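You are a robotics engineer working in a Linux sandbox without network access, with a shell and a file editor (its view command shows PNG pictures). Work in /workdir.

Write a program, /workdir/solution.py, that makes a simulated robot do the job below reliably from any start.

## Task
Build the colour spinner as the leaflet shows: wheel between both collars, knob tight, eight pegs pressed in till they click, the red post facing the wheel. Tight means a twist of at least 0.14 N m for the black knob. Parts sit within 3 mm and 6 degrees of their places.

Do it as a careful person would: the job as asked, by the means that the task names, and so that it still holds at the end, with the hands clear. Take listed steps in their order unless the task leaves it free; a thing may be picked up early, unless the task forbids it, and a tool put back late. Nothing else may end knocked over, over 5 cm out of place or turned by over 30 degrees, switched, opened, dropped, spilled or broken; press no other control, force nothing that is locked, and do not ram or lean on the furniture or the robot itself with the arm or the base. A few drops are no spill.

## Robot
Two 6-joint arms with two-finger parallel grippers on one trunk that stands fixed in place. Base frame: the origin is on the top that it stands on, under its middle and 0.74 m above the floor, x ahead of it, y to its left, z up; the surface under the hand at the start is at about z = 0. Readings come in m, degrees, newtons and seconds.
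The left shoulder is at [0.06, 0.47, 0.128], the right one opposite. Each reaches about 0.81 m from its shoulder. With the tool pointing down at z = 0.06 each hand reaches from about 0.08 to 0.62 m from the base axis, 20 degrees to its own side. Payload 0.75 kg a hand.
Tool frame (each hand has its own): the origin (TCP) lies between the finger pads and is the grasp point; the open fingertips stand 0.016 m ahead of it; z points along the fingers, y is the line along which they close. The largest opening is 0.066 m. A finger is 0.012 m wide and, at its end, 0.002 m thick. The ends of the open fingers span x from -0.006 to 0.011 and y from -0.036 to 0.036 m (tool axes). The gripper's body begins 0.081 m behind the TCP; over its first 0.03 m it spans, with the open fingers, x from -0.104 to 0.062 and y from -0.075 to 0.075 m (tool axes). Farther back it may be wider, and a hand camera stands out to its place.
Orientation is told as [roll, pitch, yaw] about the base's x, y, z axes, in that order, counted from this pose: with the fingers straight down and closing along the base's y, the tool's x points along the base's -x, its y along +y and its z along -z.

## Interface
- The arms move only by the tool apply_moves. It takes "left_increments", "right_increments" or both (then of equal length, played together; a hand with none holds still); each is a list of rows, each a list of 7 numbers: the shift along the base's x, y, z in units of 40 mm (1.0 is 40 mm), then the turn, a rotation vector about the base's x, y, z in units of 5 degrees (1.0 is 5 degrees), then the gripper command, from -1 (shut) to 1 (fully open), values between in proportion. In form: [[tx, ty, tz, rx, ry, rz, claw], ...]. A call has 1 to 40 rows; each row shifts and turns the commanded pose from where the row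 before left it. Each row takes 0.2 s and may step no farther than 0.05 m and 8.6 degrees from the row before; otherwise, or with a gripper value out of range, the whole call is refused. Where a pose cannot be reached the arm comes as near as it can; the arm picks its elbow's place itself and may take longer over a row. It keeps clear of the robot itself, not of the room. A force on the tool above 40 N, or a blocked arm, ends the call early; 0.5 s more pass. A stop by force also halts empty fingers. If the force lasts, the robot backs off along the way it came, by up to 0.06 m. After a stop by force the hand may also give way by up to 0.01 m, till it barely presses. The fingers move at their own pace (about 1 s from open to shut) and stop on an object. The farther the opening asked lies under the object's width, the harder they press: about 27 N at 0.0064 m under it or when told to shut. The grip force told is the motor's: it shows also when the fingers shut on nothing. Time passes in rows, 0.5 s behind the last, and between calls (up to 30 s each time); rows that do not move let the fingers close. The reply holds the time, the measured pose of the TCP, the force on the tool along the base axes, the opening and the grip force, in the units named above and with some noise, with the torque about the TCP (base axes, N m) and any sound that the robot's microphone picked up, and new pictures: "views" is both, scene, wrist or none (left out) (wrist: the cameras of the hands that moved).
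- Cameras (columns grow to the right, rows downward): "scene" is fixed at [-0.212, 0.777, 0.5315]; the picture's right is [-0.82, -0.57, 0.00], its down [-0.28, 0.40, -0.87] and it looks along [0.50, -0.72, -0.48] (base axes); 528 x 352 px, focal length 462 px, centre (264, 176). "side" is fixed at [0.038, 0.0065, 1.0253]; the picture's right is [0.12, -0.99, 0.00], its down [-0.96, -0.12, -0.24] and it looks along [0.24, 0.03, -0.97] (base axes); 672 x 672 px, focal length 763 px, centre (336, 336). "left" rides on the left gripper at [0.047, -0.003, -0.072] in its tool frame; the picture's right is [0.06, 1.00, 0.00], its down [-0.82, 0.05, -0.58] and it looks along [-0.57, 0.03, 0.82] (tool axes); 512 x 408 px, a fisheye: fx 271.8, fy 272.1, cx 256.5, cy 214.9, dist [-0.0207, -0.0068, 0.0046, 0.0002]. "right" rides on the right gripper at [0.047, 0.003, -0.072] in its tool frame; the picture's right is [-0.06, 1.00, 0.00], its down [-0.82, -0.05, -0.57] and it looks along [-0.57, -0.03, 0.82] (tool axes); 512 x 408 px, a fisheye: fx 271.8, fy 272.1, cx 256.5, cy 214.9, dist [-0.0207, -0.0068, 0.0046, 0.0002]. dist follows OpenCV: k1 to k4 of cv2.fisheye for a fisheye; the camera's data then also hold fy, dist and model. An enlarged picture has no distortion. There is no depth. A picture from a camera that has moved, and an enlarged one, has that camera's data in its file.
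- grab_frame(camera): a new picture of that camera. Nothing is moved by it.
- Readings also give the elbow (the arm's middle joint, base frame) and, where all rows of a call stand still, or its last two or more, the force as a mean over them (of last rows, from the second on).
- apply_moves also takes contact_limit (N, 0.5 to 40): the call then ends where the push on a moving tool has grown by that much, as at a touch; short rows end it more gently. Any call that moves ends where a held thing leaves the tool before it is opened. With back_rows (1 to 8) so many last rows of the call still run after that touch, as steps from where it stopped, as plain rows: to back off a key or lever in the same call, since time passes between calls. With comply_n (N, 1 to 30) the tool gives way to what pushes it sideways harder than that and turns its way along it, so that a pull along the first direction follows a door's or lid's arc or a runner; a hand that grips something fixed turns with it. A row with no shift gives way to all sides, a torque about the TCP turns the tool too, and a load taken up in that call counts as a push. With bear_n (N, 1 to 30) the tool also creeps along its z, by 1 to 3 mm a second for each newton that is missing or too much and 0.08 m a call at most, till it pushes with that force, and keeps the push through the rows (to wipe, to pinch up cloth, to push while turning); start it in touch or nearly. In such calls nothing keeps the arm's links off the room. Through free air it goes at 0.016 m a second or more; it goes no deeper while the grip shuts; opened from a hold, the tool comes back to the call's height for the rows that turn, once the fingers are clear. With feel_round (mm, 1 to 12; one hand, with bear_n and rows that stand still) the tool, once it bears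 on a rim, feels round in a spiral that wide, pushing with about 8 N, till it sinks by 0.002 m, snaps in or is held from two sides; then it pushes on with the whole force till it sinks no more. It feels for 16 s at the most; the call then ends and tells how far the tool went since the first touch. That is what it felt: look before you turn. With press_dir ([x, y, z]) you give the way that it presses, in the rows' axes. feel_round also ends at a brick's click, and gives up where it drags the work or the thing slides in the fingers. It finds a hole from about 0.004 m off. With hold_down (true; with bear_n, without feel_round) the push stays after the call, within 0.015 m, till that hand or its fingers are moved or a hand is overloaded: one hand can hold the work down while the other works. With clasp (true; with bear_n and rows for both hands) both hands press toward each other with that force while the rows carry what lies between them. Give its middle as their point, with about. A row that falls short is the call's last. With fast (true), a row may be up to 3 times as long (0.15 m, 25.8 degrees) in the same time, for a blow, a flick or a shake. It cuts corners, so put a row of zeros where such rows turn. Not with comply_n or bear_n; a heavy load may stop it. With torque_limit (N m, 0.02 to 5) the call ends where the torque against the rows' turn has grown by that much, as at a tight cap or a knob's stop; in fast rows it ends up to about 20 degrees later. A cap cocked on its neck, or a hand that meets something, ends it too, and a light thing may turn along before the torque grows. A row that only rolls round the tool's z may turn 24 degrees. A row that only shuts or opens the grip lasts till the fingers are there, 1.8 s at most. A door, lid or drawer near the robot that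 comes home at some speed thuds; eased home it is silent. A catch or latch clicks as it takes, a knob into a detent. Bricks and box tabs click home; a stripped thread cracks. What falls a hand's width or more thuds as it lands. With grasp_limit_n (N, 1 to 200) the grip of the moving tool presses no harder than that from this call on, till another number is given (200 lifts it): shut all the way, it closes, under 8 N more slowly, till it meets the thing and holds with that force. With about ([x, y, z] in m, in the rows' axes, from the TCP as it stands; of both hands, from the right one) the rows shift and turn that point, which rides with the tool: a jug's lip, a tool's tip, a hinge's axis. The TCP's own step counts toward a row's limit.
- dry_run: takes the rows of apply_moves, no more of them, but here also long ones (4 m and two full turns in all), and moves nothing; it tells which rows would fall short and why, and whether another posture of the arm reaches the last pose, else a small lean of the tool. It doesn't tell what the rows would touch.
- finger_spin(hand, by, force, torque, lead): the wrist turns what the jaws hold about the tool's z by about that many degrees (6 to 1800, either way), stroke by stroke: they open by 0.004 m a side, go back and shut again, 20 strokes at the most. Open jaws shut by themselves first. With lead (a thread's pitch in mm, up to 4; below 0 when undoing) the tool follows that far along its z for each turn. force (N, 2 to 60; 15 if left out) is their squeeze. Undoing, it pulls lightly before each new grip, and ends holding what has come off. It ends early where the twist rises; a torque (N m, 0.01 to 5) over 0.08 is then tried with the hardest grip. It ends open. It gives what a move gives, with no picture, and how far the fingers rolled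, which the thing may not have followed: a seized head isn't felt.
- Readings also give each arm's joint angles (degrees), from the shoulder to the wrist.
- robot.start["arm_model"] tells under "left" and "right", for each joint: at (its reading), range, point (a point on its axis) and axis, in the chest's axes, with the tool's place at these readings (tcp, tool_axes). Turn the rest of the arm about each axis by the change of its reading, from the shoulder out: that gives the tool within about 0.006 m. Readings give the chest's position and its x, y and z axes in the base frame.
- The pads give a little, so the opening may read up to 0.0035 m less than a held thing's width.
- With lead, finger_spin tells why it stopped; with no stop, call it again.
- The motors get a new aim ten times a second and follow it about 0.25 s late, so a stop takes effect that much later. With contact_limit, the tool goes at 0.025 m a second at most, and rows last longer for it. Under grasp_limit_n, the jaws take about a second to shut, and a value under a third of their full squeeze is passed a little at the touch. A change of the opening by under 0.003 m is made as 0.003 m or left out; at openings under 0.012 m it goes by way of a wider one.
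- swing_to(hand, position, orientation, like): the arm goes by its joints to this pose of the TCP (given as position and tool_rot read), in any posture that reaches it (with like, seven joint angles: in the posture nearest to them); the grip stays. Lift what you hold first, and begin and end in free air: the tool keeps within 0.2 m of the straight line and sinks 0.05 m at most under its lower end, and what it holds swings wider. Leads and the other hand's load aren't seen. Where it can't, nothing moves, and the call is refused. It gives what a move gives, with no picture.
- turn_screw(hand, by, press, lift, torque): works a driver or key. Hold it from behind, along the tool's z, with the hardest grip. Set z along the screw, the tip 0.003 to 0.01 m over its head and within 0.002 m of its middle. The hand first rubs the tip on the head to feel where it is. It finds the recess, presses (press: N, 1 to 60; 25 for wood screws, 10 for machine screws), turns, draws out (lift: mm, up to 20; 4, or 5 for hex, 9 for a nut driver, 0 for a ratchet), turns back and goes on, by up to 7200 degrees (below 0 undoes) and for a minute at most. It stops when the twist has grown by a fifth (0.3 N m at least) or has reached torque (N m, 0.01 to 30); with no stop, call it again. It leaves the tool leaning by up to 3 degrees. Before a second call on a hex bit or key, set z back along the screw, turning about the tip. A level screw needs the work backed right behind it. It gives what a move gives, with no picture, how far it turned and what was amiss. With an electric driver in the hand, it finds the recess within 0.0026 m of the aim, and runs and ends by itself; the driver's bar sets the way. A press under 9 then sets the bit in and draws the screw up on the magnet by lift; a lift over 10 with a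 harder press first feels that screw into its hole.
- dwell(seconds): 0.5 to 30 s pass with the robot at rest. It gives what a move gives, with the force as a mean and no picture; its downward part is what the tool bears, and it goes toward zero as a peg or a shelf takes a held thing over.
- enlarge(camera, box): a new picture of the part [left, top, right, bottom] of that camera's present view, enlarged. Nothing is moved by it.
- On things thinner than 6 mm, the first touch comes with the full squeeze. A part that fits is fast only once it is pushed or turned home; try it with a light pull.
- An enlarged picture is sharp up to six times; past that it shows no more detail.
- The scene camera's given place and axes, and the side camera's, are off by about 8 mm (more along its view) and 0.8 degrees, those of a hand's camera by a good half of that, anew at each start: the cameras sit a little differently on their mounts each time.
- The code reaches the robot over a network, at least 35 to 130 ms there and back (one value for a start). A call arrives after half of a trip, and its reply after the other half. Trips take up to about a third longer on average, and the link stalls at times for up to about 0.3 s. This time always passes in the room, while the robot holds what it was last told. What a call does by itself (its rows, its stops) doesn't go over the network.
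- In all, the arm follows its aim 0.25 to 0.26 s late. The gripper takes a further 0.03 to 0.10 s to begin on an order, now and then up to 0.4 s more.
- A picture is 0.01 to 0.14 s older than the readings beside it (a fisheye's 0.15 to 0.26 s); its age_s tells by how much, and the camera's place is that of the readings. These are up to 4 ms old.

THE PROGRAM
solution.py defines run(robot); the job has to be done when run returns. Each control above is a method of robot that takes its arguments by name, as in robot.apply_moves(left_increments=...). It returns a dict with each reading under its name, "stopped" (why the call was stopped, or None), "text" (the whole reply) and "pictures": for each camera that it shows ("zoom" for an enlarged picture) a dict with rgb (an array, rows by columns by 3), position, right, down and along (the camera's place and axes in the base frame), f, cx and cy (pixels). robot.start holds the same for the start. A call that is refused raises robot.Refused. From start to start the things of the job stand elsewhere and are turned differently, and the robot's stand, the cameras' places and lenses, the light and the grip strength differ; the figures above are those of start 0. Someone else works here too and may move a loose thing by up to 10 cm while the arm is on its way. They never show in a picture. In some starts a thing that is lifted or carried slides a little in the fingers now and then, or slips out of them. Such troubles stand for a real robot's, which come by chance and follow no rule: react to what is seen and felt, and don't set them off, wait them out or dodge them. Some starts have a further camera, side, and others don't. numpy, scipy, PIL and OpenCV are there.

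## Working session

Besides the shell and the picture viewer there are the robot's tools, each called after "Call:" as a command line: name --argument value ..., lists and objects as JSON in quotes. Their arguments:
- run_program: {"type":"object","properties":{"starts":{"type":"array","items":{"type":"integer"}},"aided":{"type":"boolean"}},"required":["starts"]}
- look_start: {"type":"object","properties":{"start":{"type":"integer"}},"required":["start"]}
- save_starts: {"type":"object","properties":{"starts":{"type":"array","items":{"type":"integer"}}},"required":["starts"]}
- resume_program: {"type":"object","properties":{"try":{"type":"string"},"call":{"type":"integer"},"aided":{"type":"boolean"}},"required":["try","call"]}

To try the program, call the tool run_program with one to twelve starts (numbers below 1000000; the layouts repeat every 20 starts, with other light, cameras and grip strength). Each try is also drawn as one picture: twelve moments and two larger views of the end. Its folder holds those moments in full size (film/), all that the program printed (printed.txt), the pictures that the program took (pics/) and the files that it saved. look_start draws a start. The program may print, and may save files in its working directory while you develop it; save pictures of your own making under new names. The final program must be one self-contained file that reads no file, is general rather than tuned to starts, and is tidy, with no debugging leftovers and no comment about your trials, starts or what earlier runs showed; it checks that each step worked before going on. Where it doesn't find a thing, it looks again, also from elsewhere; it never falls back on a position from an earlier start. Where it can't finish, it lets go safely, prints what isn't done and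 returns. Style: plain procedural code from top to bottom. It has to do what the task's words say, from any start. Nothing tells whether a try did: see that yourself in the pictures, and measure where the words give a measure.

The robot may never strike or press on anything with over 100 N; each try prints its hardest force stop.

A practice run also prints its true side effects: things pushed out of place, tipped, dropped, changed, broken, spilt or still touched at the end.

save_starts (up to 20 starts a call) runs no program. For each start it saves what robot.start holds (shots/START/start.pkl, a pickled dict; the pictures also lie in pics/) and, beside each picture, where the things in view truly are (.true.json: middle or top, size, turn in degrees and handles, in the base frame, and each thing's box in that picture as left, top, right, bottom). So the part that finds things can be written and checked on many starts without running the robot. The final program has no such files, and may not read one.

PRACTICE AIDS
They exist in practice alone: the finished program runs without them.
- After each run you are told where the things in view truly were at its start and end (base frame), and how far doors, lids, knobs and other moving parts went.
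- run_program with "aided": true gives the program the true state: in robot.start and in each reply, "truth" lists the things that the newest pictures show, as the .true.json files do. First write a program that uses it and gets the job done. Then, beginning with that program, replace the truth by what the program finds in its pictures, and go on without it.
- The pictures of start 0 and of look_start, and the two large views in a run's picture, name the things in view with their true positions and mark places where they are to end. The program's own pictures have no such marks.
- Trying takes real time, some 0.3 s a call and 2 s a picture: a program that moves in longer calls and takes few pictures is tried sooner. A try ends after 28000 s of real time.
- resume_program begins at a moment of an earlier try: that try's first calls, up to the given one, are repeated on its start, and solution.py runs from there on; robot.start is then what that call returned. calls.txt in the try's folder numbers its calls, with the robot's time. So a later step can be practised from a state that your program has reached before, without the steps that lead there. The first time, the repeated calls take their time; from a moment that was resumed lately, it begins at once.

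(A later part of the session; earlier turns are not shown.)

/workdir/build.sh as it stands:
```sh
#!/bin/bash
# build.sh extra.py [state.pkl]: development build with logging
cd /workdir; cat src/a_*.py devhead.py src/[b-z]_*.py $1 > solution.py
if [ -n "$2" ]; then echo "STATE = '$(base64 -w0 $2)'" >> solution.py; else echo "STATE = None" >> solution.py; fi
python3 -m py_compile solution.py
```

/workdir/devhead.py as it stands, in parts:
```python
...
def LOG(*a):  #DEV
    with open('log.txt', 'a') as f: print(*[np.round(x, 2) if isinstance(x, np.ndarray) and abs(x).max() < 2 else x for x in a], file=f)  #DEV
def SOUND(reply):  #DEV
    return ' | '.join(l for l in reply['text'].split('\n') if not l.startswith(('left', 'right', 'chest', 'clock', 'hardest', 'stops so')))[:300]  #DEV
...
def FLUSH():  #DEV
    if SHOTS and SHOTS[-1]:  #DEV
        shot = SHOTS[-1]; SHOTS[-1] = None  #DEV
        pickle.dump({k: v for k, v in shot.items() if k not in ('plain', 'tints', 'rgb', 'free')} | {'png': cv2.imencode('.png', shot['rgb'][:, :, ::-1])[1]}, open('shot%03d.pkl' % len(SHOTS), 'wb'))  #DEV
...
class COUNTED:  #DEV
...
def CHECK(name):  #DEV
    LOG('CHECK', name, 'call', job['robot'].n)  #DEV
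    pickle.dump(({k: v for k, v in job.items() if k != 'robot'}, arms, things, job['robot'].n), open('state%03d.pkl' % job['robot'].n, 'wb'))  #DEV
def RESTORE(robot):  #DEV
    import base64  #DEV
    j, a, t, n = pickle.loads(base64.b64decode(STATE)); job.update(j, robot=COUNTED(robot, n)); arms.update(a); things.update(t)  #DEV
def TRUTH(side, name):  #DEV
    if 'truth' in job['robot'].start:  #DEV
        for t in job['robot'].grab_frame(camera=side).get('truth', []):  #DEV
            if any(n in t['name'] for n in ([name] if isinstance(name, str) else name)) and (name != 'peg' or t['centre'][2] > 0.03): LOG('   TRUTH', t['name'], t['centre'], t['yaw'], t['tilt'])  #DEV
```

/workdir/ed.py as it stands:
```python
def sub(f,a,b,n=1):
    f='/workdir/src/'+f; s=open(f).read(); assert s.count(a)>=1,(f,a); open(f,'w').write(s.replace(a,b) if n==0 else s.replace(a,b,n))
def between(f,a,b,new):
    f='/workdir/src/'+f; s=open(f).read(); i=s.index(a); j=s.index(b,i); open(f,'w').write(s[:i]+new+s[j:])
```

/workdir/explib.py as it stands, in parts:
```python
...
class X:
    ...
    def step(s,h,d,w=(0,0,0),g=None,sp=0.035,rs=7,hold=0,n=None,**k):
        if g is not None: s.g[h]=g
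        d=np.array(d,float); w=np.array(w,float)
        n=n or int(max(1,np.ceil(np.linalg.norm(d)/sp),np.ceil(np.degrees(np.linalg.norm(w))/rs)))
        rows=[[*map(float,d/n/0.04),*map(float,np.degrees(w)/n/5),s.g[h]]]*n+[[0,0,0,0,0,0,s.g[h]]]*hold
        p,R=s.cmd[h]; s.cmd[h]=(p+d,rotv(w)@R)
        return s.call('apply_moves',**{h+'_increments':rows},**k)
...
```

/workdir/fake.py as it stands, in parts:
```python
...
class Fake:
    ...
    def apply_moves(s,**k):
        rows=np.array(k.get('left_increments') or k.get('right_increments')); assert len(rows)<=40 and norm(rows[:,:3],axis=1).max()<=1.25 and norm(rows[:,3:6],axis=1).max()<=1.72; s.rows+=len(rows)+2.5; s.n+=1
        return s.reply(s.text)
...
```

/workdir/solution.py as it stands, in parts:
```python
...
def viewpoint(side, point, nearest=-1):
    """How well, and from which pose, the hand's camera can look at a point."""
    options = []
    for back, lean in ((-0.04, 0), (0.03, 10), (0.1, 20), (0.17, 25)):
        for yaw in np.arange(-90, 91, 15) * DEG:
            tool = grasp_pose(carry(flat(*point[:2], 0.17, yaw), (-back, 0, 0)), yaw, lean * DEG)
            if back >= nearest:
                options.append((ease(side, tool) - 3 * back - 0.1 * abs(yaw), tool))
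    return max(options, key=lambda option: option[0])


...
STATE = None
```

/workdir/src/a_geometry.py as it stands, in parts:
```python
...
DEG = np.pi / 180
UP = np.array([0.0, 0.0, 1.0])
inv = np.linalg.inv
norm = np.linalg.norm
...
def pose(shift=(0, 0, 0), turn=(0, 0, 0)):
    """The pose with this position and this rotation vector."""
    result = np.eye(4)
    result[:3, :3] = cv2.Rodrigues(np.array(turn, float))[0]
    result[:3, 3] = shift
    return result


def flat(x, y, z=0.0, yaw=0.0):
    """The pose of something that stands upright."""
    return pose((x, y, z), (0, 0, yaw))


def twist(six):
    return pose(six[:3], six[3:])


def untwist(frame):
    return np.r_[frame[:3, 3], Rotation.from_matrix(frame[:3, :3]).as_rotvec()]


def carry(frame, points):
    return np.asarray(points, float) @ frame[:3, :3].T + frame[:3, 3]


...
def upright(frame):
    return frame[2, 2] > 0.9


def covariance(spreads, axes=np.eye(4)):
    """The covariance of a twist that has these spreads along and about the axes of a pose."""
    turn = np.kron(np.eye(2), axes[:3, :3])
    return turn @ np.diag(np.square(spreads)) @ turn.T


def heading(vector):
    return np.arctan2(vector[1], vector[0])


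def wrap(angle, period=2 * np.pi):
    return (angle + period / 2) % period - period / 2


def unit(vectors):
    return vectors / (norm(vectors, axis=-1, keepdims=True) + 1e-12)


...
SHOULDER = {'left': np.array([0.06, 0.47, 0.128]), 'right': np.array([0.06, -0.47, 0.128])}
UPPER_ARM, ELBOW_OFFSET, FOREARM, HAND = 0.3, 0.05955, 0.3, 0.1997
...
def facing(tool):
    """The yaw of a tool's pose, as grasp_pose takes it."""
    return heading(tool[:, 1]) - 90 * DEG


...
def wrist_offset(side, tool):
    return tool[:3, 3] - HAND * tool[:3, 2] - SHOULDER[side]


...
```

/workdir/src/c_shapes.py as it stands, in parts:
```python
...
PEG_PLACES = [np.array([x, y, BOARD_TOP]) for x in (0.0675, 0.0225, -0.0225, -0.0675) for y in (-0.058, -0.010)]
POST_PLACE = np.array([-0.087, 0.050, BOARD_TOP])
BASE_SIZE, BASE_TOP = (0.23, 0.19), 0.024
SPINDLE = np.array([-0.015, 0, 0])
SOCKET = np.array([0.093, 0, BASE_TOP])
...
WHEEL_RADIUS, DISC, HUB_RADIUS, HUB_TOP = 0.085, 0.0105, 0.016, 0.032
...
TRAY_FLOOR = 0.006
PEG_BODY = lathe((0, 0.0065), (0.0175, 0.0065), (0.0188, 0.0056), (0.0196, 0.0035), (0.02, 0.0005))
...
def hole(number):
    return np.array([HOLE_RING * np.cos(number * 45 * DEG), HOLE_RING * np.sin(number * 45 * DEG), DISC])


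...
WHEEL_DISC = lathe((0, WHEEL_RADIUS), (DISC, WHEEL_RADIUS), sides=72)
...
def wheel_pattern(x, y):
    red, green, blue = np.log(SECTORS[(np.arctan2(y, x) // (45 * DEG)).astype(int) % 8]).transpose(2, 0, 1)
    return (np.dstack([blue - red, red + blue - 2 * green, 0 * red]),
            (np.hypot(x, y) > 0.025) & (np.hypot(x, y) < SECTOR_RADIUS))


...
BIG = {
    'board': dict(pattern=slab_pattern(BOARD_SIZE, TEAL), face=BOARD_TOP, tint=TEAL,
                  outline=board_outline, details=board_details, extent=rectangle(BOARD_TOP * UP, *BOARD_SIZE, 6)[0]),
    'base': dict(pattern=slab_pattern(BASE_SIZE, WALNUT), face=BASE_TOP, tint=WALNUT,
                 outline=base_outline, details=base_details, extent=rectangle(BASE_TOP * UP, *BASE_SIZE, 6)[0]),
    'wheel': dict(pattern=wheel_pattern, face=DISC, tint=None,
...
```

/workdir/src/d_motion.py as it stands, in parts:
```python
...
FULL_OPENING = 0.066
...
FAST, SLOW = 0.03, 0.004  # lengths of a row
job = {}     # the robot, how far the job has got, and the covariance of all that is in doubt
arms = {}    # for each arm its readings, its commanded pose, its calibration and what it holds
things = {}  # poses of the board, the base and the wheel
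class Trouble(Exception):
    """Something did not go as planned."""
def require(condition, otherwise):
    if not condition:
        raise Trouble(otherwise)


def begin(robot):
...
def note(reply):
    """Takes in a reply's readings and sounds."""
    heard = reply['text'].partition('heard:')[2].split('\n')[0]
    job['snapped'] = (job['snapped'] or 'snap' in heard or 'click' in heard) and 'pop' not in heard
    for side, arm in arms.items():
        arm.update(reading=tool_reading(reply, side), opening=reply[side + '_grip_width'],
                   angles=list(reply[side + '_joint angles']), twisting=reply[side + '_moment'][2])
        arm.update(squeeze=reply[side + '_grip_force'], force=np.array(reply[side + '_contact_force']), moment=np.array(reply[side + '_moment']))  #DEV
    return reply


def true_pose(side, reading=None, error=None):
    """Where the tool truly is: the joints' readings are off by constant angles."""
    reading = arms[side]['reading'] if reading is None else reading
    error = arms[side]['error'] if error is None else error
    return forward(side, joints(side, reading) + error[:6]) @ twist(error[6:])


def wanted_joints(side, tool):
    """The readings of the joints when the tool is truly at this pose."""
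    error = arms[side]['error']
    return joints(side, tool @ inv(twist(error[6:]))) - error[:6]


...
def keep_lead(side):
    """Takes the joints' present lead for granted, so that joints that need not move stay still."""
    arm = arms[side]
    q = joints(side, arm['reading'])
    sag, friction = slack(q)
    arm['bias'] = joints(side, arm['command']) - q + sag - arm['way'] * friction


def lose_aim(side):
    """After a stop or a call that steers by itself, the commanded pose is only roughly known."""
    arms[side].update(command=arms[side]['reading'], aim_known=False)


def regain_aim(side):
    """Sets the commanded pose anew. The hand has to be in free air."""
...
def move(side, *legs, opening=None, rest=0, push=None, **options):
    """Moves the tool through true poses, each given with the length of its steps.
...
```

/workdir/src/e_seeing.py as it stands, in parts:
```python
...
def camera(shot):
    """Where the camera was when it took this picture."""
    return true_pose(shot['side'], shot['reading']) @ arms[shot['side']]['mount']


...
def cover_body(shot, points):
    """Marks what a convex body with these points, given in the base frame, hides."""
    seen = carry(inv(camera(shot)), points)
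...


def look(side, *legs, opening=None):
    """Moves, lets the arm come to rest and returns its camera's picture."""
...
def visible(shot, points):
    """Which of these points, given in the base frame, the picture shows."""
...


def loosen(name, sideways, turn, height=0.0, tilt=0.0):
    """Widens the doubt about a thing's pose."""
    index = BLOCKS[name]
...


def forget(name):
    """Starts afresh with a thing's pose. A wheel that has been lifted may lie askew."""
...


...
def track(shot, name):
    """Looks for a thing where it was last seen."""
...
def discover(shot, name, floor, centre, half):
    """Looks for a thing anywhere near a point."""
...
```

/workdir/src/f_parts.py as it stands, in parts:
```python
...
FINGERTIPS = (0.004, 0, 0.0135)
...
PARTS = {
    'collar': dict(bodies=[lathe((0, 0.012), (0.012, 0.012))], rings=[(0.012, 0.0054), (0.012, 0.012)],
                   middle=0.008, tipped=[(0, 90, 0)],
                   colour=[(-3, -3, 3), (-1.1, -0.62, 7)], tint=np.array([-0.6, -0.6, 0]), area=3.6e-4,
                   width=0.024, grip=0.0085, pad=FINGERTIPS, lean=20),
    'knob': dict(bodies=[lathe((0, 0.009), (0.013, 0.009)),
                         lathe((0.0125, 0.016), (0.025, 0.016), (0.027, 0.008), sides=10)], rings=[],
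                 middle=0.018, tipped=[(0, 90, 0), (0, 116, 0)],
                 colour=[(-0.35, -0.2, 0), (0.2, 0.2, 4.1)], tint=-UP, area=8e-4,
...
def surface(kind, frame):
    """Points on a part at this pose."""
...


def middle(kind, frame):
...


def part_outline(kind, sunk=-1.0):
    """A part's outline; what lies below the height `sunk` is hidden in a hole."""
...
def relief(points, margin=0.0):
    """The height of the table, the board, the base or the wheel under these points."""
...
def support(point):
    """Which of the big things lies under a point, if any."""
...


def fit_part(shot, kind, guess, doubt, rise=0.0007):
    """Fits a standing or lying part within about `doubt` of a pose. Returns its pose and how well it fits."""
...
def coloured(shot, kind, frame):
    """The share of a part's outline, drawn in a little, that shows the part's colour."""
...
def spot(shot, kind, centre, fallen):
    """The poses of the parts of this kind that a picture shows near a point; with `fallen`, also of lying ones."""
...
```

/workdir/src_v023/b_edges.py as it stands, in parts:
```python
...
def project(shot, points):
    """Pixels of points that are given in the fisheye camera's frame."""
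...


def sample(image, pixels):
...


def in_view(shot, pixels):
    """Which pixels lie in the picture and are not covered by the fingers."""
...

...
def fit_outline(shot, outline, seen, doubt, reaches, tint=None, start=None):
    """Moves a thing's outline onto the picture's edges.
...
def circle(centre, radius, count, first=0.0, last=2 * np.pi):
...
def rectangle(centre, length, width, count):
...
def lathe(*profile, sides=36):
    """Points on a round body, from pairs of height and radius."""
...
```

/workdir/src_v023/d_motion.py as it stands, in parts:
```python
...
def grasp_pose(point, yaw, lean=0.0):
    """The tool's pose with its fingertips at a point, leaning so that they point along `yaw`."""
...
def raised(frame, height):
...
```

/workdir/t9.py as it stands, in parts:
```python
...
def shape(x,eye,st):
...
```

```bash
cd /workdir && sed -i 's/(0, 116, 0)/(0, 64, 0)/' src/f_parts.py && cat > src/g_hands.py <<'E'


# ---------------------------------------------------------------- choosing how to reach

TRAVEL = 0.12    # the hand and what it carries pass everything at this height
SPREAD = 0.018   # how much wider than a part the fingers open for it
ALL_ROUND = np.arange(0, 360, 15) * DEG
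PARKED = {'left': (0.36, 0.38, 0.18), 'right': (0.36, -0.32, 0.18)}


def other(side):
    return 'left' if side == 'right' else 'right'


def azimuth(side, point):
    return heading(point[:2] - SHOULDER[side][:2])


def ease(side, tool):
    """How well the arm can take a pose: 1 is easy, and below 0 it is at a limit."""
    q, span = wanted_joints(side, tool), norm(wrist_offset(side, tool))
    inward = q[0] * (1 if side == 'right' else -1)
    elbow_inward = (ELBOW_OFFSET * np.cos(q[1]) + UPPER_ARM * np.sin(q[1])) * np.sin(inward)
    roll, bend, spin = abs(q[3:] / DEG)
    return min(1, (76 - inward / DEG) / 3, (elbow_inward + 0.035) / 0.025, (0.596 - span) / 0.025, (span - 0.17) / 0.05,
               (bend - 15) / 20, (122 - bend) / 10, (85 - roll) / 20, (168 - spin) / 15) - roll / 400 - spin / 1500


def viewpoint(side, points, nearest=-1):
    """How well, and from which pose, the hand's camera can look at these points."""
    arm, centre, options = arms[side], (points.max(0) + points.min(0)) / 2, []
    for back, lean, height in ((-0.02, 0, 0.17), (0.01, 0, 0.17), (0, 0, 0.22), (0.04, 10, 0.17), (0.04, 10, 0.22),
                               (0.1, 20, 0.17), (0.17, 25, 0.17)):
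        for yaw in np.arange(-90, 91, 15) * DEG * int(back >= nearest):
            tool = grasp_pose(carry(flat(*centre[:2], height, yaw), (-back, 0, 0)), yaw, lean * DEG)
            shown = in_view(arm['lens'], project(arm['lens'], carry(inv(tool @ arm['mount']), points))).mean()
            options.append((ease(side, tool) + 2 * shown - 3 * back - 2 * height - 0.1 * abs(yaw) - 9 * (back < nearest), tool))
    return max(options, key=lambda option: option[0])


def hand_points(opening):
    """Points on the fingers, the gripper's body and its camera, in the tool's frame."""
    levels = np.arange(-80, 17, 4)
    low, high, inner, outer = (np.interp(levels, [-81, -45, -10, 16], marks) for marks in (
        [-31, -23, -10, -1], [28, 26, 14, 9], [8, 6, 2.6, 0], [45, 29, 13.4, 2]))
    finger = np.vstack([np.c_[low + share * (high - low), y, levels] for share in (0, 0.5, 1) for y in (inner, outer)])
    finger = finger / 1000 + [0, opening / 2, 0]
    body = [(x, y, -0.081) for x in np.linspace(-0.104, 0.062, 12) for y in np.linspace(-0.075, 0.075, 11)]
    lens = [(x, y, -0.062) for x in (0.04, 0.055, 0.07) for y in (-0.02, 0, 0.02)]
    return np.vstack([finger, finger * [1, -1, 1], body, lens])


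HANDS = {kind: hand_points(shape['width'] + SPREAD) for kind, shape in PARTS.items()}


def obstacles(part):
    """Upright cylinders, as x, y, radius and top, round everything but the part at this pose."""
    spindle = carry(things['base'], SPINDLE)
    found = [(0, 0, 0.06, 1)] + [(*spindle[:2], 0.016, 0.108)] * int(norm(spindle[:2] - part[:2, 3]) > 0.008)
    others = [(kind, frame) for kind, frames in job['loose'].items() for frame in frames]
    others += [('peg', things['wheel'] @ flat(*hole(k))) for k in job['pegs']]
    for kind, frame in others:
        for body in PARTS[kind]['bodies'] * int(norm((frame - part)[:2, 3]) > 0.008):
            points = carry(frame, body)
            centre = (points.max(0) + points.min(0))[:2] / 2
            found.append((*centre, norm(points[:, :2] - centre, axis=1).max(), points[:, 2].max()))
    return np.array(found)


def merit(side, kind, tool, around):
    """How well the hand can come down to a pose between the things around it."""
    reach = ease(side, tool)
    if reach < -1:
        return reach - 10
    reach = min(reach, ease(side, raised(tool, max(TRAVEL - tool[2, 3], 0.02))))
    points = carry(tool, HANDS[kind])
    beside = norm(points[:, None, :2] - around[:, :2], axis=2) - around[:, 2]
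    room = np.maximum(beside, points[:, 2:] - around[:, 3]).min()
    above = (points[:, 2] - relief(points, 0.003)).min()
    return reach + min(0, room / 0.008 - 1, above / 0.002 - 1)


def grasp(kind, part, spin, lean):
    """The tool's pose on a part: leaning off the part's axis, in a direction that is spun round it."""
    return part @ grasp_pose(PARTS[kind]['grip'] * UP, spin, lean, PARTS[kind]['pad'] if upright(part) else FINGERTIPS)


def takings(kind, part):
    """The best grasp on a part for each hand and lean; on the post, for each of its sides too."""
    found, around = [], obstacles(part)
    for side in arms:
        for lean in np.array(range(0, 46, 5) if upright(part) else range(-60, 61, 5)) * DEG:
            for spins in ALL_ROUND[::6 + 6 * upright(part), None] if kind == 'post' else [ALL_ROUND]:
                tools = [(grasp(kind, part, spin, lean), spin) for spin in spins]
                score, spin = max(((merit(side, kind, tool, around), spin) for tool, spin in tools
                                   if abs(tool[2, 1]) < 0.2 and tool[2, 2] < -0.69), default=(-9, 0))
                if score > -1:
                    found.append(dict(part=part, side=side, spin=spin, lean=lean, merit=score))
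    return found


def putting(kind, side, in_hand, target):
    """The merit of the best way round in which a hand can stand a part at a target, and the part's yaw."""
    around, yaws = obstacles(target), [heading(target[:, 0])] if kind == 'post' else ALL_ROUND
    return max((merit(side, kind, flat(*target[:3, 3], yaw) @ inv(in_hand), around), yaw) for yaw in yaws)


def fits_with(kind, way):
    """The knob and the wheel are fitted from straight above, and the post from behind its pointer."""
    return way['spin'] == 0 and way['lean'] >= 0 if kind == 'post' else way['lean'] == 0 or kind in ('collar', 'peg')


def best_way(kind, part, target, favourite=None, relay=None):
    """The best way to take a part and bring it to a target: its place, or else a relay."""
    ways = [dict(merit=-9, worth=-9)]
    for way in takings(kind, part):
        if relay or fits_with(kind, way):
            in_hand = inv(grasp(kind, part, way['spin'], way['lean'])) @ part
            merits = way['merit'], putting(kind, way['side'], in_hand, target)[0]
            worth = min(merits) + 0.2 * max(merits) - abs(way['lean'] / DEG - PARTS[kind]['lean']) / 500
            ways.append(dict(way, merit=min(merits), worth=worth - 0.5 * (favourite == other(way['side'])), relay=relay))
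    return max(ways, key=lambda way: way['worth'])


def relays(kind):
    """Places where a part can be set down to be taken anew, each with the thing that it is on."""
    if kind == 'post':
        return [('board', flat(*POST_PLACE, k * 90 * DEG)) for k in range(4)]
    if kind == 'peg':
        return [('board', flat(*PEG_PLACES[k])) for k in job['bare']]
    if job['mounted']:
        return [('wheel', flat(0, 0, DISC, (k + 0.5) * 45 * DEG) @ flat(0.054, 0)) for k in (1, 2, 3, 6, 7)]
    return [('base', flat(*SPINDLE[:2], BASE_TOP, k * 60 * DEG) @ flat(0.06, 0)) for k in range(1, 6) if kind != 'wheel']


def choose_way(kind, parts, target, favourite):
    """The best way to bring one of these parts to a target, directly or by a relay."""
    way, detour = dict(merit=-9), 0.6 if kind == 'peg' else 0.1
    for part in parts:
        if way['merit'] < 0.4:
            way = max(way, best_way(kind, part, target, favourite), key=lambda way: way['merit'])
    for anchor, place in relays(kind) * int(way['merit'] < 0.5 - detour and len(parts) > 0):
        onward = best_way(kind, things[anchor] @ place, target)['merit']
        if onward - detour > way['merit']:
            first = best_way(kind, parts[0], things[anchor] @ place, relay=(anchor, place))
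            way = max(way, dict(first, merit=min(first['merit'], onward) - detour), key=lambda way: way['merit'])
    return way if way['merit'] + detour * bool(way.get('relay')) > -0.1 else None


# ---------------------------------------------------------------- getting about and keeping track

TABLE = [np.array([x, y, 0]) for y in (-0.1, 0.1, -0.3, 0.3) for x in (0.34, 0.18)]


def lift_needed(side, tool):
    """How far a pose has to be raised for the hand and what it holds to pass over everything."""
    held = arms[side]['held']
    points = np.vstack([HANDS['wheel']] + ([surface(held['kind'], held['pose'])] if held else []))
    return TRAVEL - carry(tool, points)[:, 2].min()


def route(side, goal):
    """The legs that bring the tool over everything to a pose."""
    start = true_pose(side)
    if norm(goal[:2, 3] - start[:2, 3]) < 0.012 and norm(untwist(inv(start) @ goal)[3:]) < 15 * DEG:
        return [(goal, FAST)]
    lifts = [(frame, lift_needed(side, frame)) for frame in (start, goal)]
    return [(raised(frame, lift), FAST) for frame, lift in lifts if lift > 0] + [(goal, FAST)]


def settle(goal):
    """The legs that end at a pose always from the same side, so that friction acts alike."""
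    start = raised(goal, 0.012)
    start[:3, 3] += 0.005 * goal[:3, 1]
    return [(start, 0.01), (goal, SLOW)]


def park(side):
    goal = grasp_pose(PARKED[side], 0)
    if norm((goal - true_pose(side))[:3, 3]) > 0.02:
        move(side, *route(side, goal))


def view(points, favourite=None):
    """Looks at some points from above, with the hand that sees them best."""
    options = []
    for side, arm in arms.items():
        score, tool = viewpoint(side, points)
        burden = 0 if arm['held'] is None else 3 if arm['held']['kind'] == 'wheel' else 1
        options.append((score + 1.5 * (side == favourite) - burden, side, tool))
    _, side, tool = max(options, key=lambda option: option[0])
    park(other(side))
    return look(side, *route(side, tool), opening=None if arms[side]['held'] else FULL_OPENING)


def unhidden(shot, name):
    """The picture without the parts of it where something stands in front of this thing."""
    hiding = [carry(held_pose(side), body) for side, arm in arms.items() if arm['held']
              for body in PARTS[arm['held']['kind']]['bodies']]
    if job['mounted'] and name != 'board':
        bodies = [STACK] + [PEG_BODY + hole(k) for k in job['pegs']] + [WHEEL_DISC] * (name == 'base')
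        hiding += [carry(things['wheel'], body) for body in bodies]
    rest = dict(shot)
    for points in hiding:
        cover_body(rest, points)
    return rest


def tie(name):
    """Once the wheel is on the spindle, the base and the wheel shift together."""
    if job['mounted'] and name != 'board':
        gap = (things['wheel'][:3, 3] - carry(things['base'], SPINDLE))[:2]
        things['base' if name == 'wheel' else 'wheel'][:2, 3] += gap if name == 'wheel' else -gap


def align_holes(shot):
    """Turns the wheel's pose so that its holes lie on the picture's dark spots."""
    turns = np.arange(-22, 22, 0.5) * DEG
    spots = np.vstack([circle(hole(k), 0.002, 8)[0] for k in range(8)])
    pixels = np.array([project(shot, carry(inv(camera(shot)) @ things['wheel'] @ flat(0, 0, 0, turn), spots))
                       for turn in turns])
    brightness, shown = sample(shot['tints'], pixels)[..., 2], in_view(shot, pixels)
    if shown.any():
        dark = shown & (brightness < np.median(brightness[shown]) - 1)
        counts = np.convolve(dark.sum(1), np.array([1, 2, 3, 4, 3, 2, 1]) / 16, 'same')
        if counts.max() > 3:
            things['wheel'] = things['wheel'] @ flat(0, 0, 0, turns[np.argmax(counts)])


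def follow(shot, name):
    """Keeps up with the board, the base or the wheel, which may have shifted a little."""
    loosen(name, 0.0015, *((4 * DEG, 0.0002, 0.2 * DEG) if name == 'wheel' else (0.3 * DEG,)))
    shot.setdefault('marks', [])  #DEV
    shot = unhidden(shot, name)
    if name == 'wheel' and job['mounted']:
        align_holes(shot)
    found = track(shot, name)
    tie(name)
    return found


def count_sectors(shot):
    """Tells by the sectors' colours which of the wheel's eight holes is which."""
    middles = circle(DISC * UP, 0.048, 8)[0]
    pixels = project(shot, carry(inv(camera(shot)) @ things['wheel'], middles))
    tints, colours = sample(shot['tints'], pixels[None])[0, :, :2], wheel_pattern(*middles.T[:2, None])[0][0, :, :2]
    shown = in_view(shot, pixels)
    if shown.sum() >= 4:
        seen, *expected = (unit((each[shown] - each[shown].mean(0)).ravel())
                           for each in [tints] + [np.roll(colours, k, 0) for k in range(8)])
        scores = np.array(expected) @ seen
        LOG('sectors', scores)  #DEV
        if scores.max() > scores[0] + 0.3:
            things['wheel'] = things['wheel'] @ flat(0, 0, 0, np.argmax(scores) * 45 * DEG)


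def locate(name, favourite=None, place=np.eye(4)):
    """Makes sure where the board, the base or the wheel is. Returns a picture of it and of a place on it."""
    last = things[name][:3, 3].copy()
    points = carry(things[name], np.vstack([BIG[name]['extent'], circle(place[:3, 3] + 0.03 * UP, 0.025, 8)[0]]))
    for aside in ((0, 0, 0), (0, -0.1, 0), (0, 0.1, 0), (0.08, 0, 0), (-0.08, 0, 0)):
        shot = view(points + aside, favourite)
        found = follow(shot, name)
        if not found and job['mounted'] and name != 'board':
            found = discover(shot, 'wheel', things['wheel'][2, 3], last, 0.14)
            tie('wheel')
            found = found and (name == 'wheel' or discover(unhidden(shot, name), name, 0, things[name][:3, 3], 0.04))
        elif not found:
            found = discover(shot, name, last[2], last, 0.14)
        if found:
            if name == 'wheel':
                count_sectors(unhidden(shot, name))
            return shot if norm(things[name][:3, 3] - last - aside) < 0.03 else locate(name, favourite, place)
    raise Trouble(f'the {name} is not to be found')


def in_place(kind, frame):
    """Whether a part at this pose is one of those that are already fitted."""
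    if norm(frame[:2, 3] - carry(things['base'], SPINDLE)[:2]) < 0.012:
        return True
    return kind == 'peg' and any(norm((frame[:3, 3] - carry(things['wheel'], hole(k)))[:2]) < 0.01 for k in job['pegs'])


def note_parts(shot, sought, centre):
    """Brings the loose parts up to date with a picture. Returns those of the kind sought, the handiest first."""
    shot.setdefault('marks', [])  #DEV
    shot, seen = unhidden(shot, 'wheel'), {}
    for kind, known in job['loose'].items():
        seen[kind] = [frame for frame in spot(shot, kind, centre, kind == sought) if not in_place(kind, frame)]
        job['loose'][kind] = seen[kind] + [frame for frame in known if not visible(shot, middle(kind, frame))]
    for k, place in enumerate(carry(things['board'], PEG_PLACES)):
        if any(norm(frame[:3, 3] - place) < 0.005 for frame in job['loose']['peg']):
            job['bare'].discard(k)
        elif visible(shot, place):
            job['bare'].add(k)
    return sorted(seen[sought], key=lambda frame: norm(frame[:3, 3] - SHOULDER['right']) - upright(frame))


def searches(kind):
    """Looks, view after view, for loose parts of a kind: where one was left, on the board, then all round."""
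    if kind == 'wheel':
        yield [things['wheel']]
        return
    left_at, job['left_at'] = job['left_at'], None
    places = ['board', 'base', *TABLE]
    if left_at is not None:
        first = support(left_at) or left_at * [1, 1, 0]
        places = [first] + [name for name in ('base', 'board') if name is not first]
        places += sorted(TABLE, key=lambda point: norm(point - left_at))
    for place in places:
        if isinstance(place, str):
            yield note_parts(locate(place), kind, things[place][:3, 3])
        else:
            yield note_parts(view(rectangle(place, 0.18, 0.22, 6)[0]), kind, place)


# ---------------------------------------------------------------- taking and putting

def held_pose(side):
    return true_pose(side) @ arms[side]['held']['pose']


def grips(side, kind):
    """Whether the fingers are as far apart as this part is wide."""
    return abs(arms[side]['opening'] + 0.0015 - PARTS[kind]['width']) < 0.004


def see_held(shot, side):
    """Measures how the part sits in the fingers, where it may have slid."""
    held = arms[side]['held']
    kind, axes = held['kind'], flat(0, 0, PARTS[held['kind']]['grip'], held['way']['spin'])
    require(grips(side, kind), f'the {kind} is not in the fingers')
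    outline, seen = part_outline(kind), inv(camera(shot)) @ held_pose(side)
    doubt = covariance([0.002, 0.002, 0.002, 2 * DEG, 2 * DEG, 3 * DEG] if kind == 'wheel' else
                       [0.002, 0.0007, 0.002, 1 * DEG, 3 * DEG, 5 * DEG if kind == 'knob' else 0.01], axes)
    fits = [fit_outline(shot, outline, seen, doubt, reaches) for reaches in ((3, 2, 2), (12, 8, 5, 3, 2))]
    shift, _, share, hits = max(fits, key=lambda fit: fit[3])
    if share < 0.7:
        slides = [axes @ pose((0, 0, drop), (0, swing * DEG, 0)) @ inv(axes) for drop in (0, -0.004) for swing in (-12, 0, 12)]
        slid = max((fit_outline(shot, outline, seen @ slide, doubt, (12, 8, 5, 3, 2)) + (slide,) for slide in slides),
                   key=lambda fit: fit[3])
        if slid[3] > 1.2 * hits:
            shift, share = untwist(slid[4] @ twist(slid[0])), slid[2]
    held['sure'] = share > 0.42
    if held['sure']:
        held['pose'] = held['pose'] @ twist(shift)
    LOG('   held', kind, '%.2f' % share, shift[:3] * 1000, shift[3:] / DEG, 'in tool', held['pose'][:3, 3] * 1000, 'world', held_pose(side)[:3, 3] * 1000, held_pose(side)[:2, 2] / DEG)  #DEV
    require(held['sure'], f'the {kind} is not seen in the fingers')


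def refit(shot, kind, part, doubt):
    """A part's pose in a new picture."""
    if kind == 'wheel':
        require(follow(shot, 'wheel'), 'the wheel is not where it was')
        return things['wheel']
    name = support(middle(kind, part))
    if name:
        place = inv(things[name]) @ part
        follow(shot, name)
        part = things[name] @ place
    part, share = fit_part(shot, kind, part, doubt)
    LOG('   refit', kind, part[:3, 3] * 1000, part[:3, 2], '%.2f' % share)  #DEV
    require(share > 0.55, f'the {kind} is not where it was')
    return part


def take_hold(kind, way):
    """Comes down on a part, looking as it goes, and shuts the fingers on it."""
    side, part, arm = way['side'], way['part'], arms[way['side']]
    LOG('PICK', kind, side, 'lean %.0f spin %.0f yaw %.0f merit %.2f' % (way['lean'] / DEG, way['spin'] / DEG, facing(grasp(kind, part, way['spin'], way['lean'])) / DEG, way['merit']), 'relay' * bool(way.get('relay')))  #DEV

    def goal():
        return grasp(kind, part, way['spin'], way['lean'])

    over = surface(kind, part)[:, 2].max() + 0.012 - carry(goal(), FINGERTIPS)[2]
    park(other(side))
    shot = look(side, *route(side, raised(goal(), over + 0.02)), (raised(goal(), over), SLOW),
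                opening=PARTS[kind]['width'] + SPREAD)
    part = refit(shot, kind, part, 0.005)
    for _ in range(3):
        part = refit(look(side, (raised(goal(), over), 0.008), (goal(), SLOW)), kind, part, 0.002)
        LOG('   pick miss', (inv(goal()) @ true_pose(side))[:3, 3] * 1000)  #DEV
        if norm((goal() - true_pose(side))[:3, 3]) < 0.002:
            break
    move(side, opening=0, rest=5)
    job['left_at'] = part[:3, 3]
    require(grips(side, kind), f'the fingers missed the {kind}')
    arm['held'] = dict(kind=kind, way=way, pose=inv(true_pose(side)) @ part, origin=true_pose(side), sure=True)
    arm['held']['pose'][1, 3] = 0


def pick(kind, way):
    """Takes a part, lifts it a little and looks how it sits."""
    side, taken = way['side'], way['part'][:3, 3]
    take_hold(kind, way)
    job['loose'][kind] = [frame for frame in job['loose'].get(kind, []) if norm(frame[:3, 3] - taken) > 0.012]
    job['loose'].pop('wheel', None)
    job['bare'] |= {k for k, place in enumerate(carry(things['board'], PEG_PLACES)) if norm(place - taken) < 0.005}
    see_held(look(side, (raised(true_pose(side), 0.03), SLOW)), side)


def hover(side, anchor, place, height, tolerance, watcher=None):
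    """Holds the part over its place on the anchor. Returns the tool's pose that puts it there."""
    held = arms[side]['held']

    def goal():
        target = things[anchor] @ place
        return flat(*target[:3, 3], heading(target[:, 0]) if held['kind'] == 'post' else held['yaw']) @ inv(held['pose'])

    def check(*legs):
        if watcher:
            move(side, *legs)
        shot = look(watcher) if watcher else look(side, *legs)
        see_held(shot, side)
        require(follow(shot, anchor), f'the {anchor} is not where it was')

    if not watcher:
        park(other(side))
    if len(route(side, goal())) > 1:
        check(*route(side, raised(goal(), max(height + 0.02, lift_needed(side, goal())))))
    for count in range(5):
        check(*settle(raised(goal(), height)))
        miss = carry(flat(0, 0, 0, -facing(goal())), (held_pose(side) - things[anchor] @ place)[:3, 3])
        LOG('   hover miss', (miss - height * UP) * 1000)  #DEV
        if norm(miss[:2] * [0.5, 1]) < tolerance * (1 + count / 4):
            break
    return goal()


def feel_round(side):
    """Lets the tool feel round in a small spiral until the part sinks."""
    reply = job['robot'].apply_moves(**{side + '_increments': [[0, 0, 0, 0, 0, 0, -1]] * 5},
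                                     bear_n=5, press_dir=[0, 0, -1], feel_round=3)
    note(reply)
    lose_aim(side)
    LOG('  BEAR', reply['clock'], true_pose(side)[:3, 3] * 1000, 'part', held_pose(side)[:3, 3] * 1000, arms[side]['force'], SOUND(reply))  #DEV


def lower(side, goal, heights):
    """Lowers the tool by stages to a pose, feeling for the way wherever the part is held up."""
    for height in heights:
        if true_pose(side)[2, 3] - goal[2, 3] > height + 0.002:
            move(side, (raised(goal, height), SLOW), push=0)
        if true_pose(side)[2, 3] - goal[2, 3] > height + 0.004:
            feel_round(side)
            goal = raised(true_pose(side), goal[2, 3] - true_pose(side)[2, 3])
    return true_pose(side)[2, 3] - goal[2, 3]


def part_with(side):
    """Notes where the held part has left the hand."""
    if arms[side]['held']:
        job['left_at'] = held_pose(side)[:3, 3]
        if arms[side]['held']['kind'] == 'wheel':
            things['wheel'] = flat(*job['left_at'][:2], TRAY_FLOOR, heading(held_pose(side)[:, 0]))
            forget('wheel')
    arms[side]['held'] = None


def let_go(side, rise=0.05):
    """Opens the fingers and lifts the hand."""
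    part_with(side)
    move(side, opening=min(arms[side]['opening'] + SPREAD, FULL_OPENING), rest=4)
    move(side, (raised(true_pose(side), rise), 0.008), push=0)
    regain_aim(side)


def put_down(side, anchor, place):
    """Stands the held part on a place from where it can be taken again."""
    if arms[side]['held']['kind'] in ('peg', 'post'):
        lower(side, hover(side, anchor, place, 0.017, 0.0007), [0.004, 0])
    else:
        move(side, (hover(side, anchor, place, 0.012, 0.003), SLOW), push=0)
    let_go(side)


def put_back(side):
    """Sets the held part down where it was taken."""
    origin = arms[side]['held']['origin']
    park(other(side))
    move(side, *route(side, raised(origin, 0.04)), *settle(raised(origin, 0.016)))
    lower(side, origin, [0.003, 0])
    let_go(side)


def fetch(kind, anchor, place, favourite=None):
    """Gets a part into a hand that can fit it at a place on the anchor. Returns that hand."""
    for _ in range(4):
        if not any(arm['held'] for arm in arms.values()):
            ways = (choose_way(kind, parts, things[anchor] @ place, favourite) for parts in searches(kind))
            way = next(filter(None, ways), None)
            require(way, f'no loose {kind} is to be found within reach')
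            pick(kind, way)
        side, held = next((side, arm['held']) for side, arm in arms.items() if arm['held'])
        relay = held['way']['relay']
        target = things[relay[0]] @ relay[1] if relay else things[anchor] @ place
        score, held['yaw'] = putting(kind, side, held['pose'], target)
        LOG('   putting %.2f' % score)  #DEV
        if score < -0.8 or not held['sure']:
            put_back(side)
        elif relay:
            put_down(side, *relay)
        else:
            return side
    raise Trouble(f'the {kind} cannot be brought to its place')
E
cat > src/h_steps.py <<'E'


# ---------------------------------------------------------------- the steps

COLLAR_SEAT, WHEEL_SEAT = flat(*SPINDLE[:2], BASE_TOP), flat(*SPINDLE[:2], BASE_TOP + 0.012)
TOP_COLLAR_SEAT, KNOB_SEAT = flat(0, 0, HUB_TOP), flat(0, 0, HUB_TOP + 0.012)
POST_SEAT = flat(*SOCKET - 0.006 * UP, np.pi)
STACK = lathe((DISC, HUB_RADIUS), (0.071, HUB_RADIUS))
SPINDLE_SHOULDER = 0.080
STROKE = 140  # degrees to either side


def survey():
    """Finds the board, the wheel and the base, and sees each from three sides to calibrate the arms."""
    for side in arms:
        regain_aim(side)
    for side, name, floor, centre in (('right', 'board', 0, (0.3, -0.17)), ('left', 'wheel', TRAY_FLOOR, (0.33, 0.36)),
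                                      ('left', 'base', 0, (0.3, 0.12))):
        for aside in ((0, 0), (-0.06, 0), (0, -0.09), (0, 0.07), (0.06, 0)):
            point = np.add(centre, aside)
            shot = look(side, (grasp_pose((*point, 0.27), 0, -6 * DEG), FAST), opening=FULL_OPENING)
            found = shot and discover(shot, name, floor, point, 0.2)
            if found:
                break
        require(found, f'the {name} is not to be found')
        for turn, lean, height in ((-35, 10, 0.16), (45, 15, 0.14)):
            point = things[name][:3, 3]
            yaw = turn * DEG + 0.5 * azimuth(side, point)
            tool = grasp_pose(carry(flat(*point, yaw), (0, 0, height)), yaw, lean * DEG * (name != 'base'))
            loosen(name, 0.0003, 0.1 * DEG)
            shot = look(side, (tool, FAST)) if ease(side, tool) > -0.5 else None
            if shot and not track(shot, name):
                discover(shot, name, floor, point, 0.14)


def thread_on(side, anchor, place, watcher=None):
    """Slides the held collar or wheel down the spindle to its place."""
    to_shoulder = things['base'][2, 3] + SPINDLE_SHOULDER - (things[anchor] @ place)[2, 3]
    goal = hover(side, anchor, place, to_shoulder + 0.018, 0.0008, watcher)
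    left = lower(side, goal, [to_shoulder - 0.006, 0.001])
    require(left < to_shoulder - 0.003, 'the part does not go over the spindle')


def standing(kind, anchor, place, favourite=None, leeway=0.002):
    """Looks whether a part of this kind stands at a place on the anchor. Returns its pose if so."""
    shot = locate(anchor, favourite, place)
    target = things[anchor] @ place
    found, share = max((fit_part(shot, kind, target @ flat(0, 0, 0, turn * DEG), 0.001, leeway)
                        for turn in ((0, 18) if kind == 'knob' else (0,))), key=lambda fit: fit[1])
    LOG('   seated', kind, (found - target)[:3, 3] * 1000, '%.2f' % share, '%.2f' % coloured(shot, kind, found))  #DEV
    if share > 0.45 and coloured(shot, kind, found) > 0.1 and norm((found - target)[:3, 3]) < 1.5 * leeway:
        return [found]
    return []


def add_collar(anchor, place):
    if any(arm['held'] for arm in arms.values()):
        locate(anchor, 'right')
    elif standing('collar', anchor, place, 'right'):
        return
    side = fetch('collar', anchor, place)
    thread_on(side, anchor, place)
    let_go(side)
    require(standing('collar', anchor, place, side), 'the collar is not seated')


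def wheel_is_on():
    locate('base', 'left')
    if any(arm['held'] for arm in arms.values()):
        return False
    locate('wheel', 'left')
    return norm(things['wheel'][:3, 3] - (things['base'] @ WHEEL_SEAT)[:3, 3]) < 0.005


def seat_wheel():
    things['wheel'] = flat(*(things['base'] @ WHEEL_SEAT)[:3, 3], heading(things['wheel'][:, 0]))
    forget('wheel')


def add_wheel():
    if not wheel_is_on():
        side = fetch('wheel', 'base', WHEEL_SEAT)
        watcher = other(side)
        sight = viewpoint(watcher, carry(things['base'] @ WHEEL_SEAT, BIG['wheel']['extent']), 0.15)[1]
        move(watcher, *route(watcher, sight), opening=FULL_OPENING)
        thread_on(side, 'base', WHEEL_SEAT, watcher)
        let_go(side, 0.09)
        seat_wheel()
        require(wheel_is_on(), 'the wheel is not seated')
    job['mounted'] = True
    seat_wheel()


def screw_down(side):
    """Turns the gripped knob, stroke by stroke, to its stop. It is pressed so that the base stays put."""
    centre = flat(*(things['wheel'] @ raised(KNOB_SEAT, 0.005))[:3, 3])
    ahead = azimuth(side, centre[:3, 3])

    def at(turn):
        return grasp('knob', centre, ahead + turn * DEG, 0), FAST

    def present():
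        return wrap(facing(true_pose(side)) - ahead) / DEG

    for stroke in range(16):
        push = 12 if stroke else 4
        move(side, at(present()), push=push, rest=2)
        stopped = move(side, *map(at, np.linspace(present(), -STROKE, 9)[1:]), push=push, torque_limit=0.3)['stopped']
        if stopped:
            move(side, (at(present() - 12)[0], SLOW), push=16)
        twisting = np.mean([move(side, push=push, rest=1)[side + '_moment'][2] for _ in range(1 + 2 * bool(stopped))])
        LOG('  STROKE', stroke, '%.2f' % twisting, true_pose(side)[:3, 3] * 1000); TRUTH(side, ('knob', 'base')) if stopped or stroke == 0 else 0  #DEV
        move(side, at(present()), push=0, rest=1)
        if stopped and twisting > 0.3:
            return True
        move(side, opening=0.044, rest=3, push=0)
        move(side, *map(at, np.linspace(present(), STROKE, 9)[1:]), push=0)
        move(side, opening=0, rest=4, push=0)
        if not grips(side, 'knob'):
            break
    return False


def add_knob():
    holding = any(arm['held'] for arm in arms.values())
    on_stud = standing('knob', 'wheel', raised(KNOB_SEAT, 0.004), 'left', 0.005)
    if on_stud and not holding:
        way = best_way('knob', on_stud[0], on_stud[0])
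        require(way['merit'] > -0.5, 'the knob is out of reach')
        side = way['side']
        take_hold('knob', way)
    else:
        side = fetch('knob', 'wheel', KNOB_SEAT)
        move(side, (raised(hover(side, 'wheel', KNOB_SEAT, 0.018, 0.0006), 0.005), SLOW), push=0)
    part_with(side)
    tight = screw_down(side)
    let_go(side)
    require(tight and standing('knob', 'wheel', KNOB_SEAT, side), 'the knob is not tight')


def off_station(side, number):
    """How far the wheel has to turn anticlockwise to bring this hole nearest to an arm's shoulder."""
    wheel = things['wheel']
    return wrap(heading(SHOULDER[side] - wheel[:3, 3]) - heading(wheel[:, 0]) - number * 45 * DEG)


def turning_pose(side, number, turn, height, lean):
    """The tool's pose round a fitted peg, once the wheel has turned by so much."""
    point = carry(things['wheel'] @ flat(0, 0, height, turn), hole(number))
    return grasp('peg', flat(*point), azimuth(side, point), lean * DEG)


def turning_lean(side, number, turn):
    """How well, and with which lean, an arm can turn the wheel by so much."""
    return max((min(ease(side, turning_pose(side, number, each, 0.02, lean)) for each in (0, turn)) - lean / 300, lean)
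               for lean in range(15, 46, 5))


def peg_side():
    """The hand that fits the pegs: the right one, which is next to the board, if it reaches the wheel."""
    return 'right' if turning_lean('right', min(range(8), key=lambda k: abs(off_station('right', k))), 0)[0] > -0.1 else 'left'


def turn_wheel(side):
    """Turns the wheel on by one hole, with the nearest fitted peg between the open fingers."""
    number = min(job['pegs'], key=lambda k: abs(off_station(side, k)))
    turn = off_station(side, number - 1)
    lean = turning_lean(side, number, turn)[1]

    def at(share, height):
        return turning_pose(side, number, share * turn, height, lean)

    LOG('TURN', side, turn / DEG, lean)  #DEV
    park(other(side))
    shot = look(side, *route(side, at(0, 0.04)), (at(0, 0.03), SLOW), opening=PARTS['peg']['width'] + 0.008)
    require(follow(shot, 'wheel'), 'the wheel is not where it was')
    move(side, *[(at(share, 0.004), 0.006) for share in np.linspace(0, 1.07, 7)], push=0, rest=2)
    move(side, (at(1, 0.04), 0.008), push=0)
    things['wheel'] = things['wheel'] @ flat(0, 0, 0, turn)


def count_pegs(side):
    """Looks at the wheel, and strikes out the pegs whose holes show dark and open."""
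    shot = locate('wheel', side)
    for number in list(job['pegs']):
        frame = things['wheel'] @ flat(*hole(number))
        spots = carry(frame, np.vstack([circle((0, 0, 0), 0.0015, 8)[0], circle((0, 0, 0), 0.005, 8)[0]]))
        brightness = sample(shot['tints'], project(shot, carry(inv(camera(shot)), spots))[None])[0, :, 2]
        LOG('   peg', number, '%.2f %.2f' % (brightness[8:].mean() - brightness[:8].mean(), coloured(shot, 'peg', frame)))  #DEV
        if visible(shot, spots).all() and brightness[:8].mean() < brightness[8:].mean() - 0.6 and coloured(shot, 'peg', frame) < 0.3:
            job['pegs'].remove(number)


def press_in(side, goal):
    """Sets the held peg's pin down on its hole and presses. Returns whether the peg snapped in."""
    job['snapped'], start, bias = False, true_pose(side), arms[side]['bias']
    ahead = flat(0, 0, 0, facing(goal))[:3, 0]
    gap = (goal - start)[:3, 3]
    keep_lead(side)
    move(side, (pose(ahead * (ahead @ gap - 0.0006) + UP * (gap[2] + 0.005)) @ start, 0.003), push=0)
    LOG('  LAND', 0.6, 0, carry(flat(0, 0, 0, -heading(ahead)), (true_pose(side) - goal)[:3, 3]) * 1000, arms[side]['force'])  #DEV
    seat = raised(true_pose(side), (goal - true_pose(side))[2, 3])
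    for push in (4, 8, 12, 15, 18):
        move(side, (seat, SLOW), push=push, rest=1)
        LOG('  PRESS', push, carry(flat(0, 0, 0, -heading(ahead)), (true_pose(side) - goal)[:3, 3]) * 1000, arms[side]['force'], job['snapped'])  #DEV
        if job['snapped'] or (push > 4 and (true_pose(side) - seat)[2, 3] > 0.0053):
            break
    move(side, (raised(true_pose(side), 0.001), SLOW), push=0, rest=1)
    arms[side]['bias'] = bias
    return job['snapped']


def add_peg(side):
    """Fits a peg in the open hole that is nearest to this arm."""
    number = min((k for k in range(8) if k not in job['pegs']), key=lambda k: abs(off_station(side, k)))
    place = flat(*hole(number), number * 45 * DEG)
    side = fetch('peg', 'wheel', place, side)
    for aside in np.array([(0, 0), (0.5, -0.6), (-0.8, 0.4), (1, 0.6), (0, -1.2), (0, 1.2)]) / 1000:
        if press_in(side, hover(side, 'wheel', place @ flat(*aside), 0.018, 0.00045)):
            job['pegs'].append(number)
            LOG('SNAP', aside * 1000)  #DEV
            let_go(side)
            job['left_at'] = None
            return
        move(side, (raised(true_pose(side), 0.015), SLOW), push=0)
        regain_aim(side)
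    raise Trouble('the peg does not snap in')


def add_pegs(count):
    """Goes on until the wheel is seen to have so many pegs."""
    for _ in range(12):
        count_pegs(peg_side())
        if len(job['pegs']) >= count:
            return
        side = peg_side()
        if any(arm['held'] for arm in arms.values()) or any(
                abs(off_station(side, k)) < 25 * DEG for k in range(8) if k not in job['pegs']):
            add_peg(side)
            if len(job['pegs']) == count < 8:
                return
        else:
            turn_wheel(side)
    raise Trouble('the wheel does not turn')


def add_post():
    holding = any(arm['held'] for arm in arms.values())
    if standing('post', 'base', POST_SEAT) and not holding:
        return
    side = fetch('post', 'base', POST_SEAT)
    goal = hover(side, 'base', POST_SEAT, 0.023, 0.0007)
    require(lower(side, goal, [0.008]) < 0.012, 'the post does not enter its socket')
    for push in (8, 14):
        move(side, (goal, SLOW), push=push, rest=2)
        LOG('  POST', push, (true_pose(side) - goal)[:3, 3] * 1000, arms[side]['force']); TRUTH(side, 'post')  #DEV
    move(side, (true_pose(side), SLOW), push=0, rest=1)
    let_go(side)
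    require(standing('post', 'base', POST_SEAT, side), 'the post is not seated')


def clear_hands():
    for side, arm in arms.items():
        if arm['held']:
            put_back(side)
    for side in arms:
        park(side)


STEPS = [('finding the parts', survey),
         ('the lower collar', add_collar, 'base', COLLAR_SEAT),
         ('the wheel', add_wheel),
         ('the upper collar', add_collar, 'wheel', TOP_COLLAR_SEAT),
         ('the knob', add_knob),
         *[(f'peg {count}', add_pegs, count) for count in range(1, 9)],
         ('the red post', add_post)]


def recover():
    """Brings both hands up into free air, open unless they hold a part."""
    for side, arm in arms.items():
        arm['bias'] = np.zeros(6)
        if not (arm['held'] and grips(side, arm['held']['kind'])):
            part_with(side)
            move(side, opening=min(max(arm['opening'], 0.012) + SPREAD, FULL_OPENING), rest=3, push=0)
        if lift_needed(side, true_pose(side)) > 0:
            move(side, (raised(true_pose(side), lift_needed(side, true_pose(side))), 0.008), push=0)
        regain_aim(side)


def attempt(step, *arguments):
    """Tries a step several times. Returns whether it got done."""
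    for count in range(6):
        try:
            if count or step is clear_hands:
                recover()
            step(*arguments)
            return True
        except (Trouble, job['robot'].Refused) as trouble:
            print(f'Trouble: {trouble}.')
            LOG('TROUBLE', trouble)  #DEV
    return False


def run(robot):
    begin(robot)
    job['robot'] = COUNTED(robot)  #DEV
    if STATE: RESTORE(robot)  #DEV
    CHECK(job['done'])  #DEV
    while job['done'] < len(STEPS) and attempt(*STEPS[job['done']][1:]):
        job.update(done=job['done'] + 1, left_at=None)
        CHECK(job['done'])  #DEV
    attempt(clear_hands)
    FLUSH()  #DEV
    missing = [step[0] for step in STEPS[job['done']:]]
    print('Not done: ' + ', '.join(missing) + '.' if missing else 'The colour spinner is built.')
E
python3 - <<'E'
from ed import *
sub('d_motion.py',''',
                   angles=list(reply[side + '_joint angles']), twisting=reply[side + '_moment'][2])''',''',
                   angles=list(reply[side + '_joint angles']))''')
sub('g_hands.py','''    job['loose'][kind] = [frame for frame in job['loose'].get(kind, []) if norm(frame[:3, 3] - taken) > 0.012]
    job['loose'].pop('wheel', None)
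''','''    for frames in job['loose'].values():
        frames[:] = [frame for frame in frames if norm(frame[:3, 3] - taken) > 0.008]
''')
sub('g_hands.py','''        for yaw in np.arange(-90, 91, 15) * DEG * int(back >= nearest):''','''        for yaw in np.arange(-90, 91, 15) * DEG:''')
E
./build.sh "" && echo ok
```

```text
ok
```

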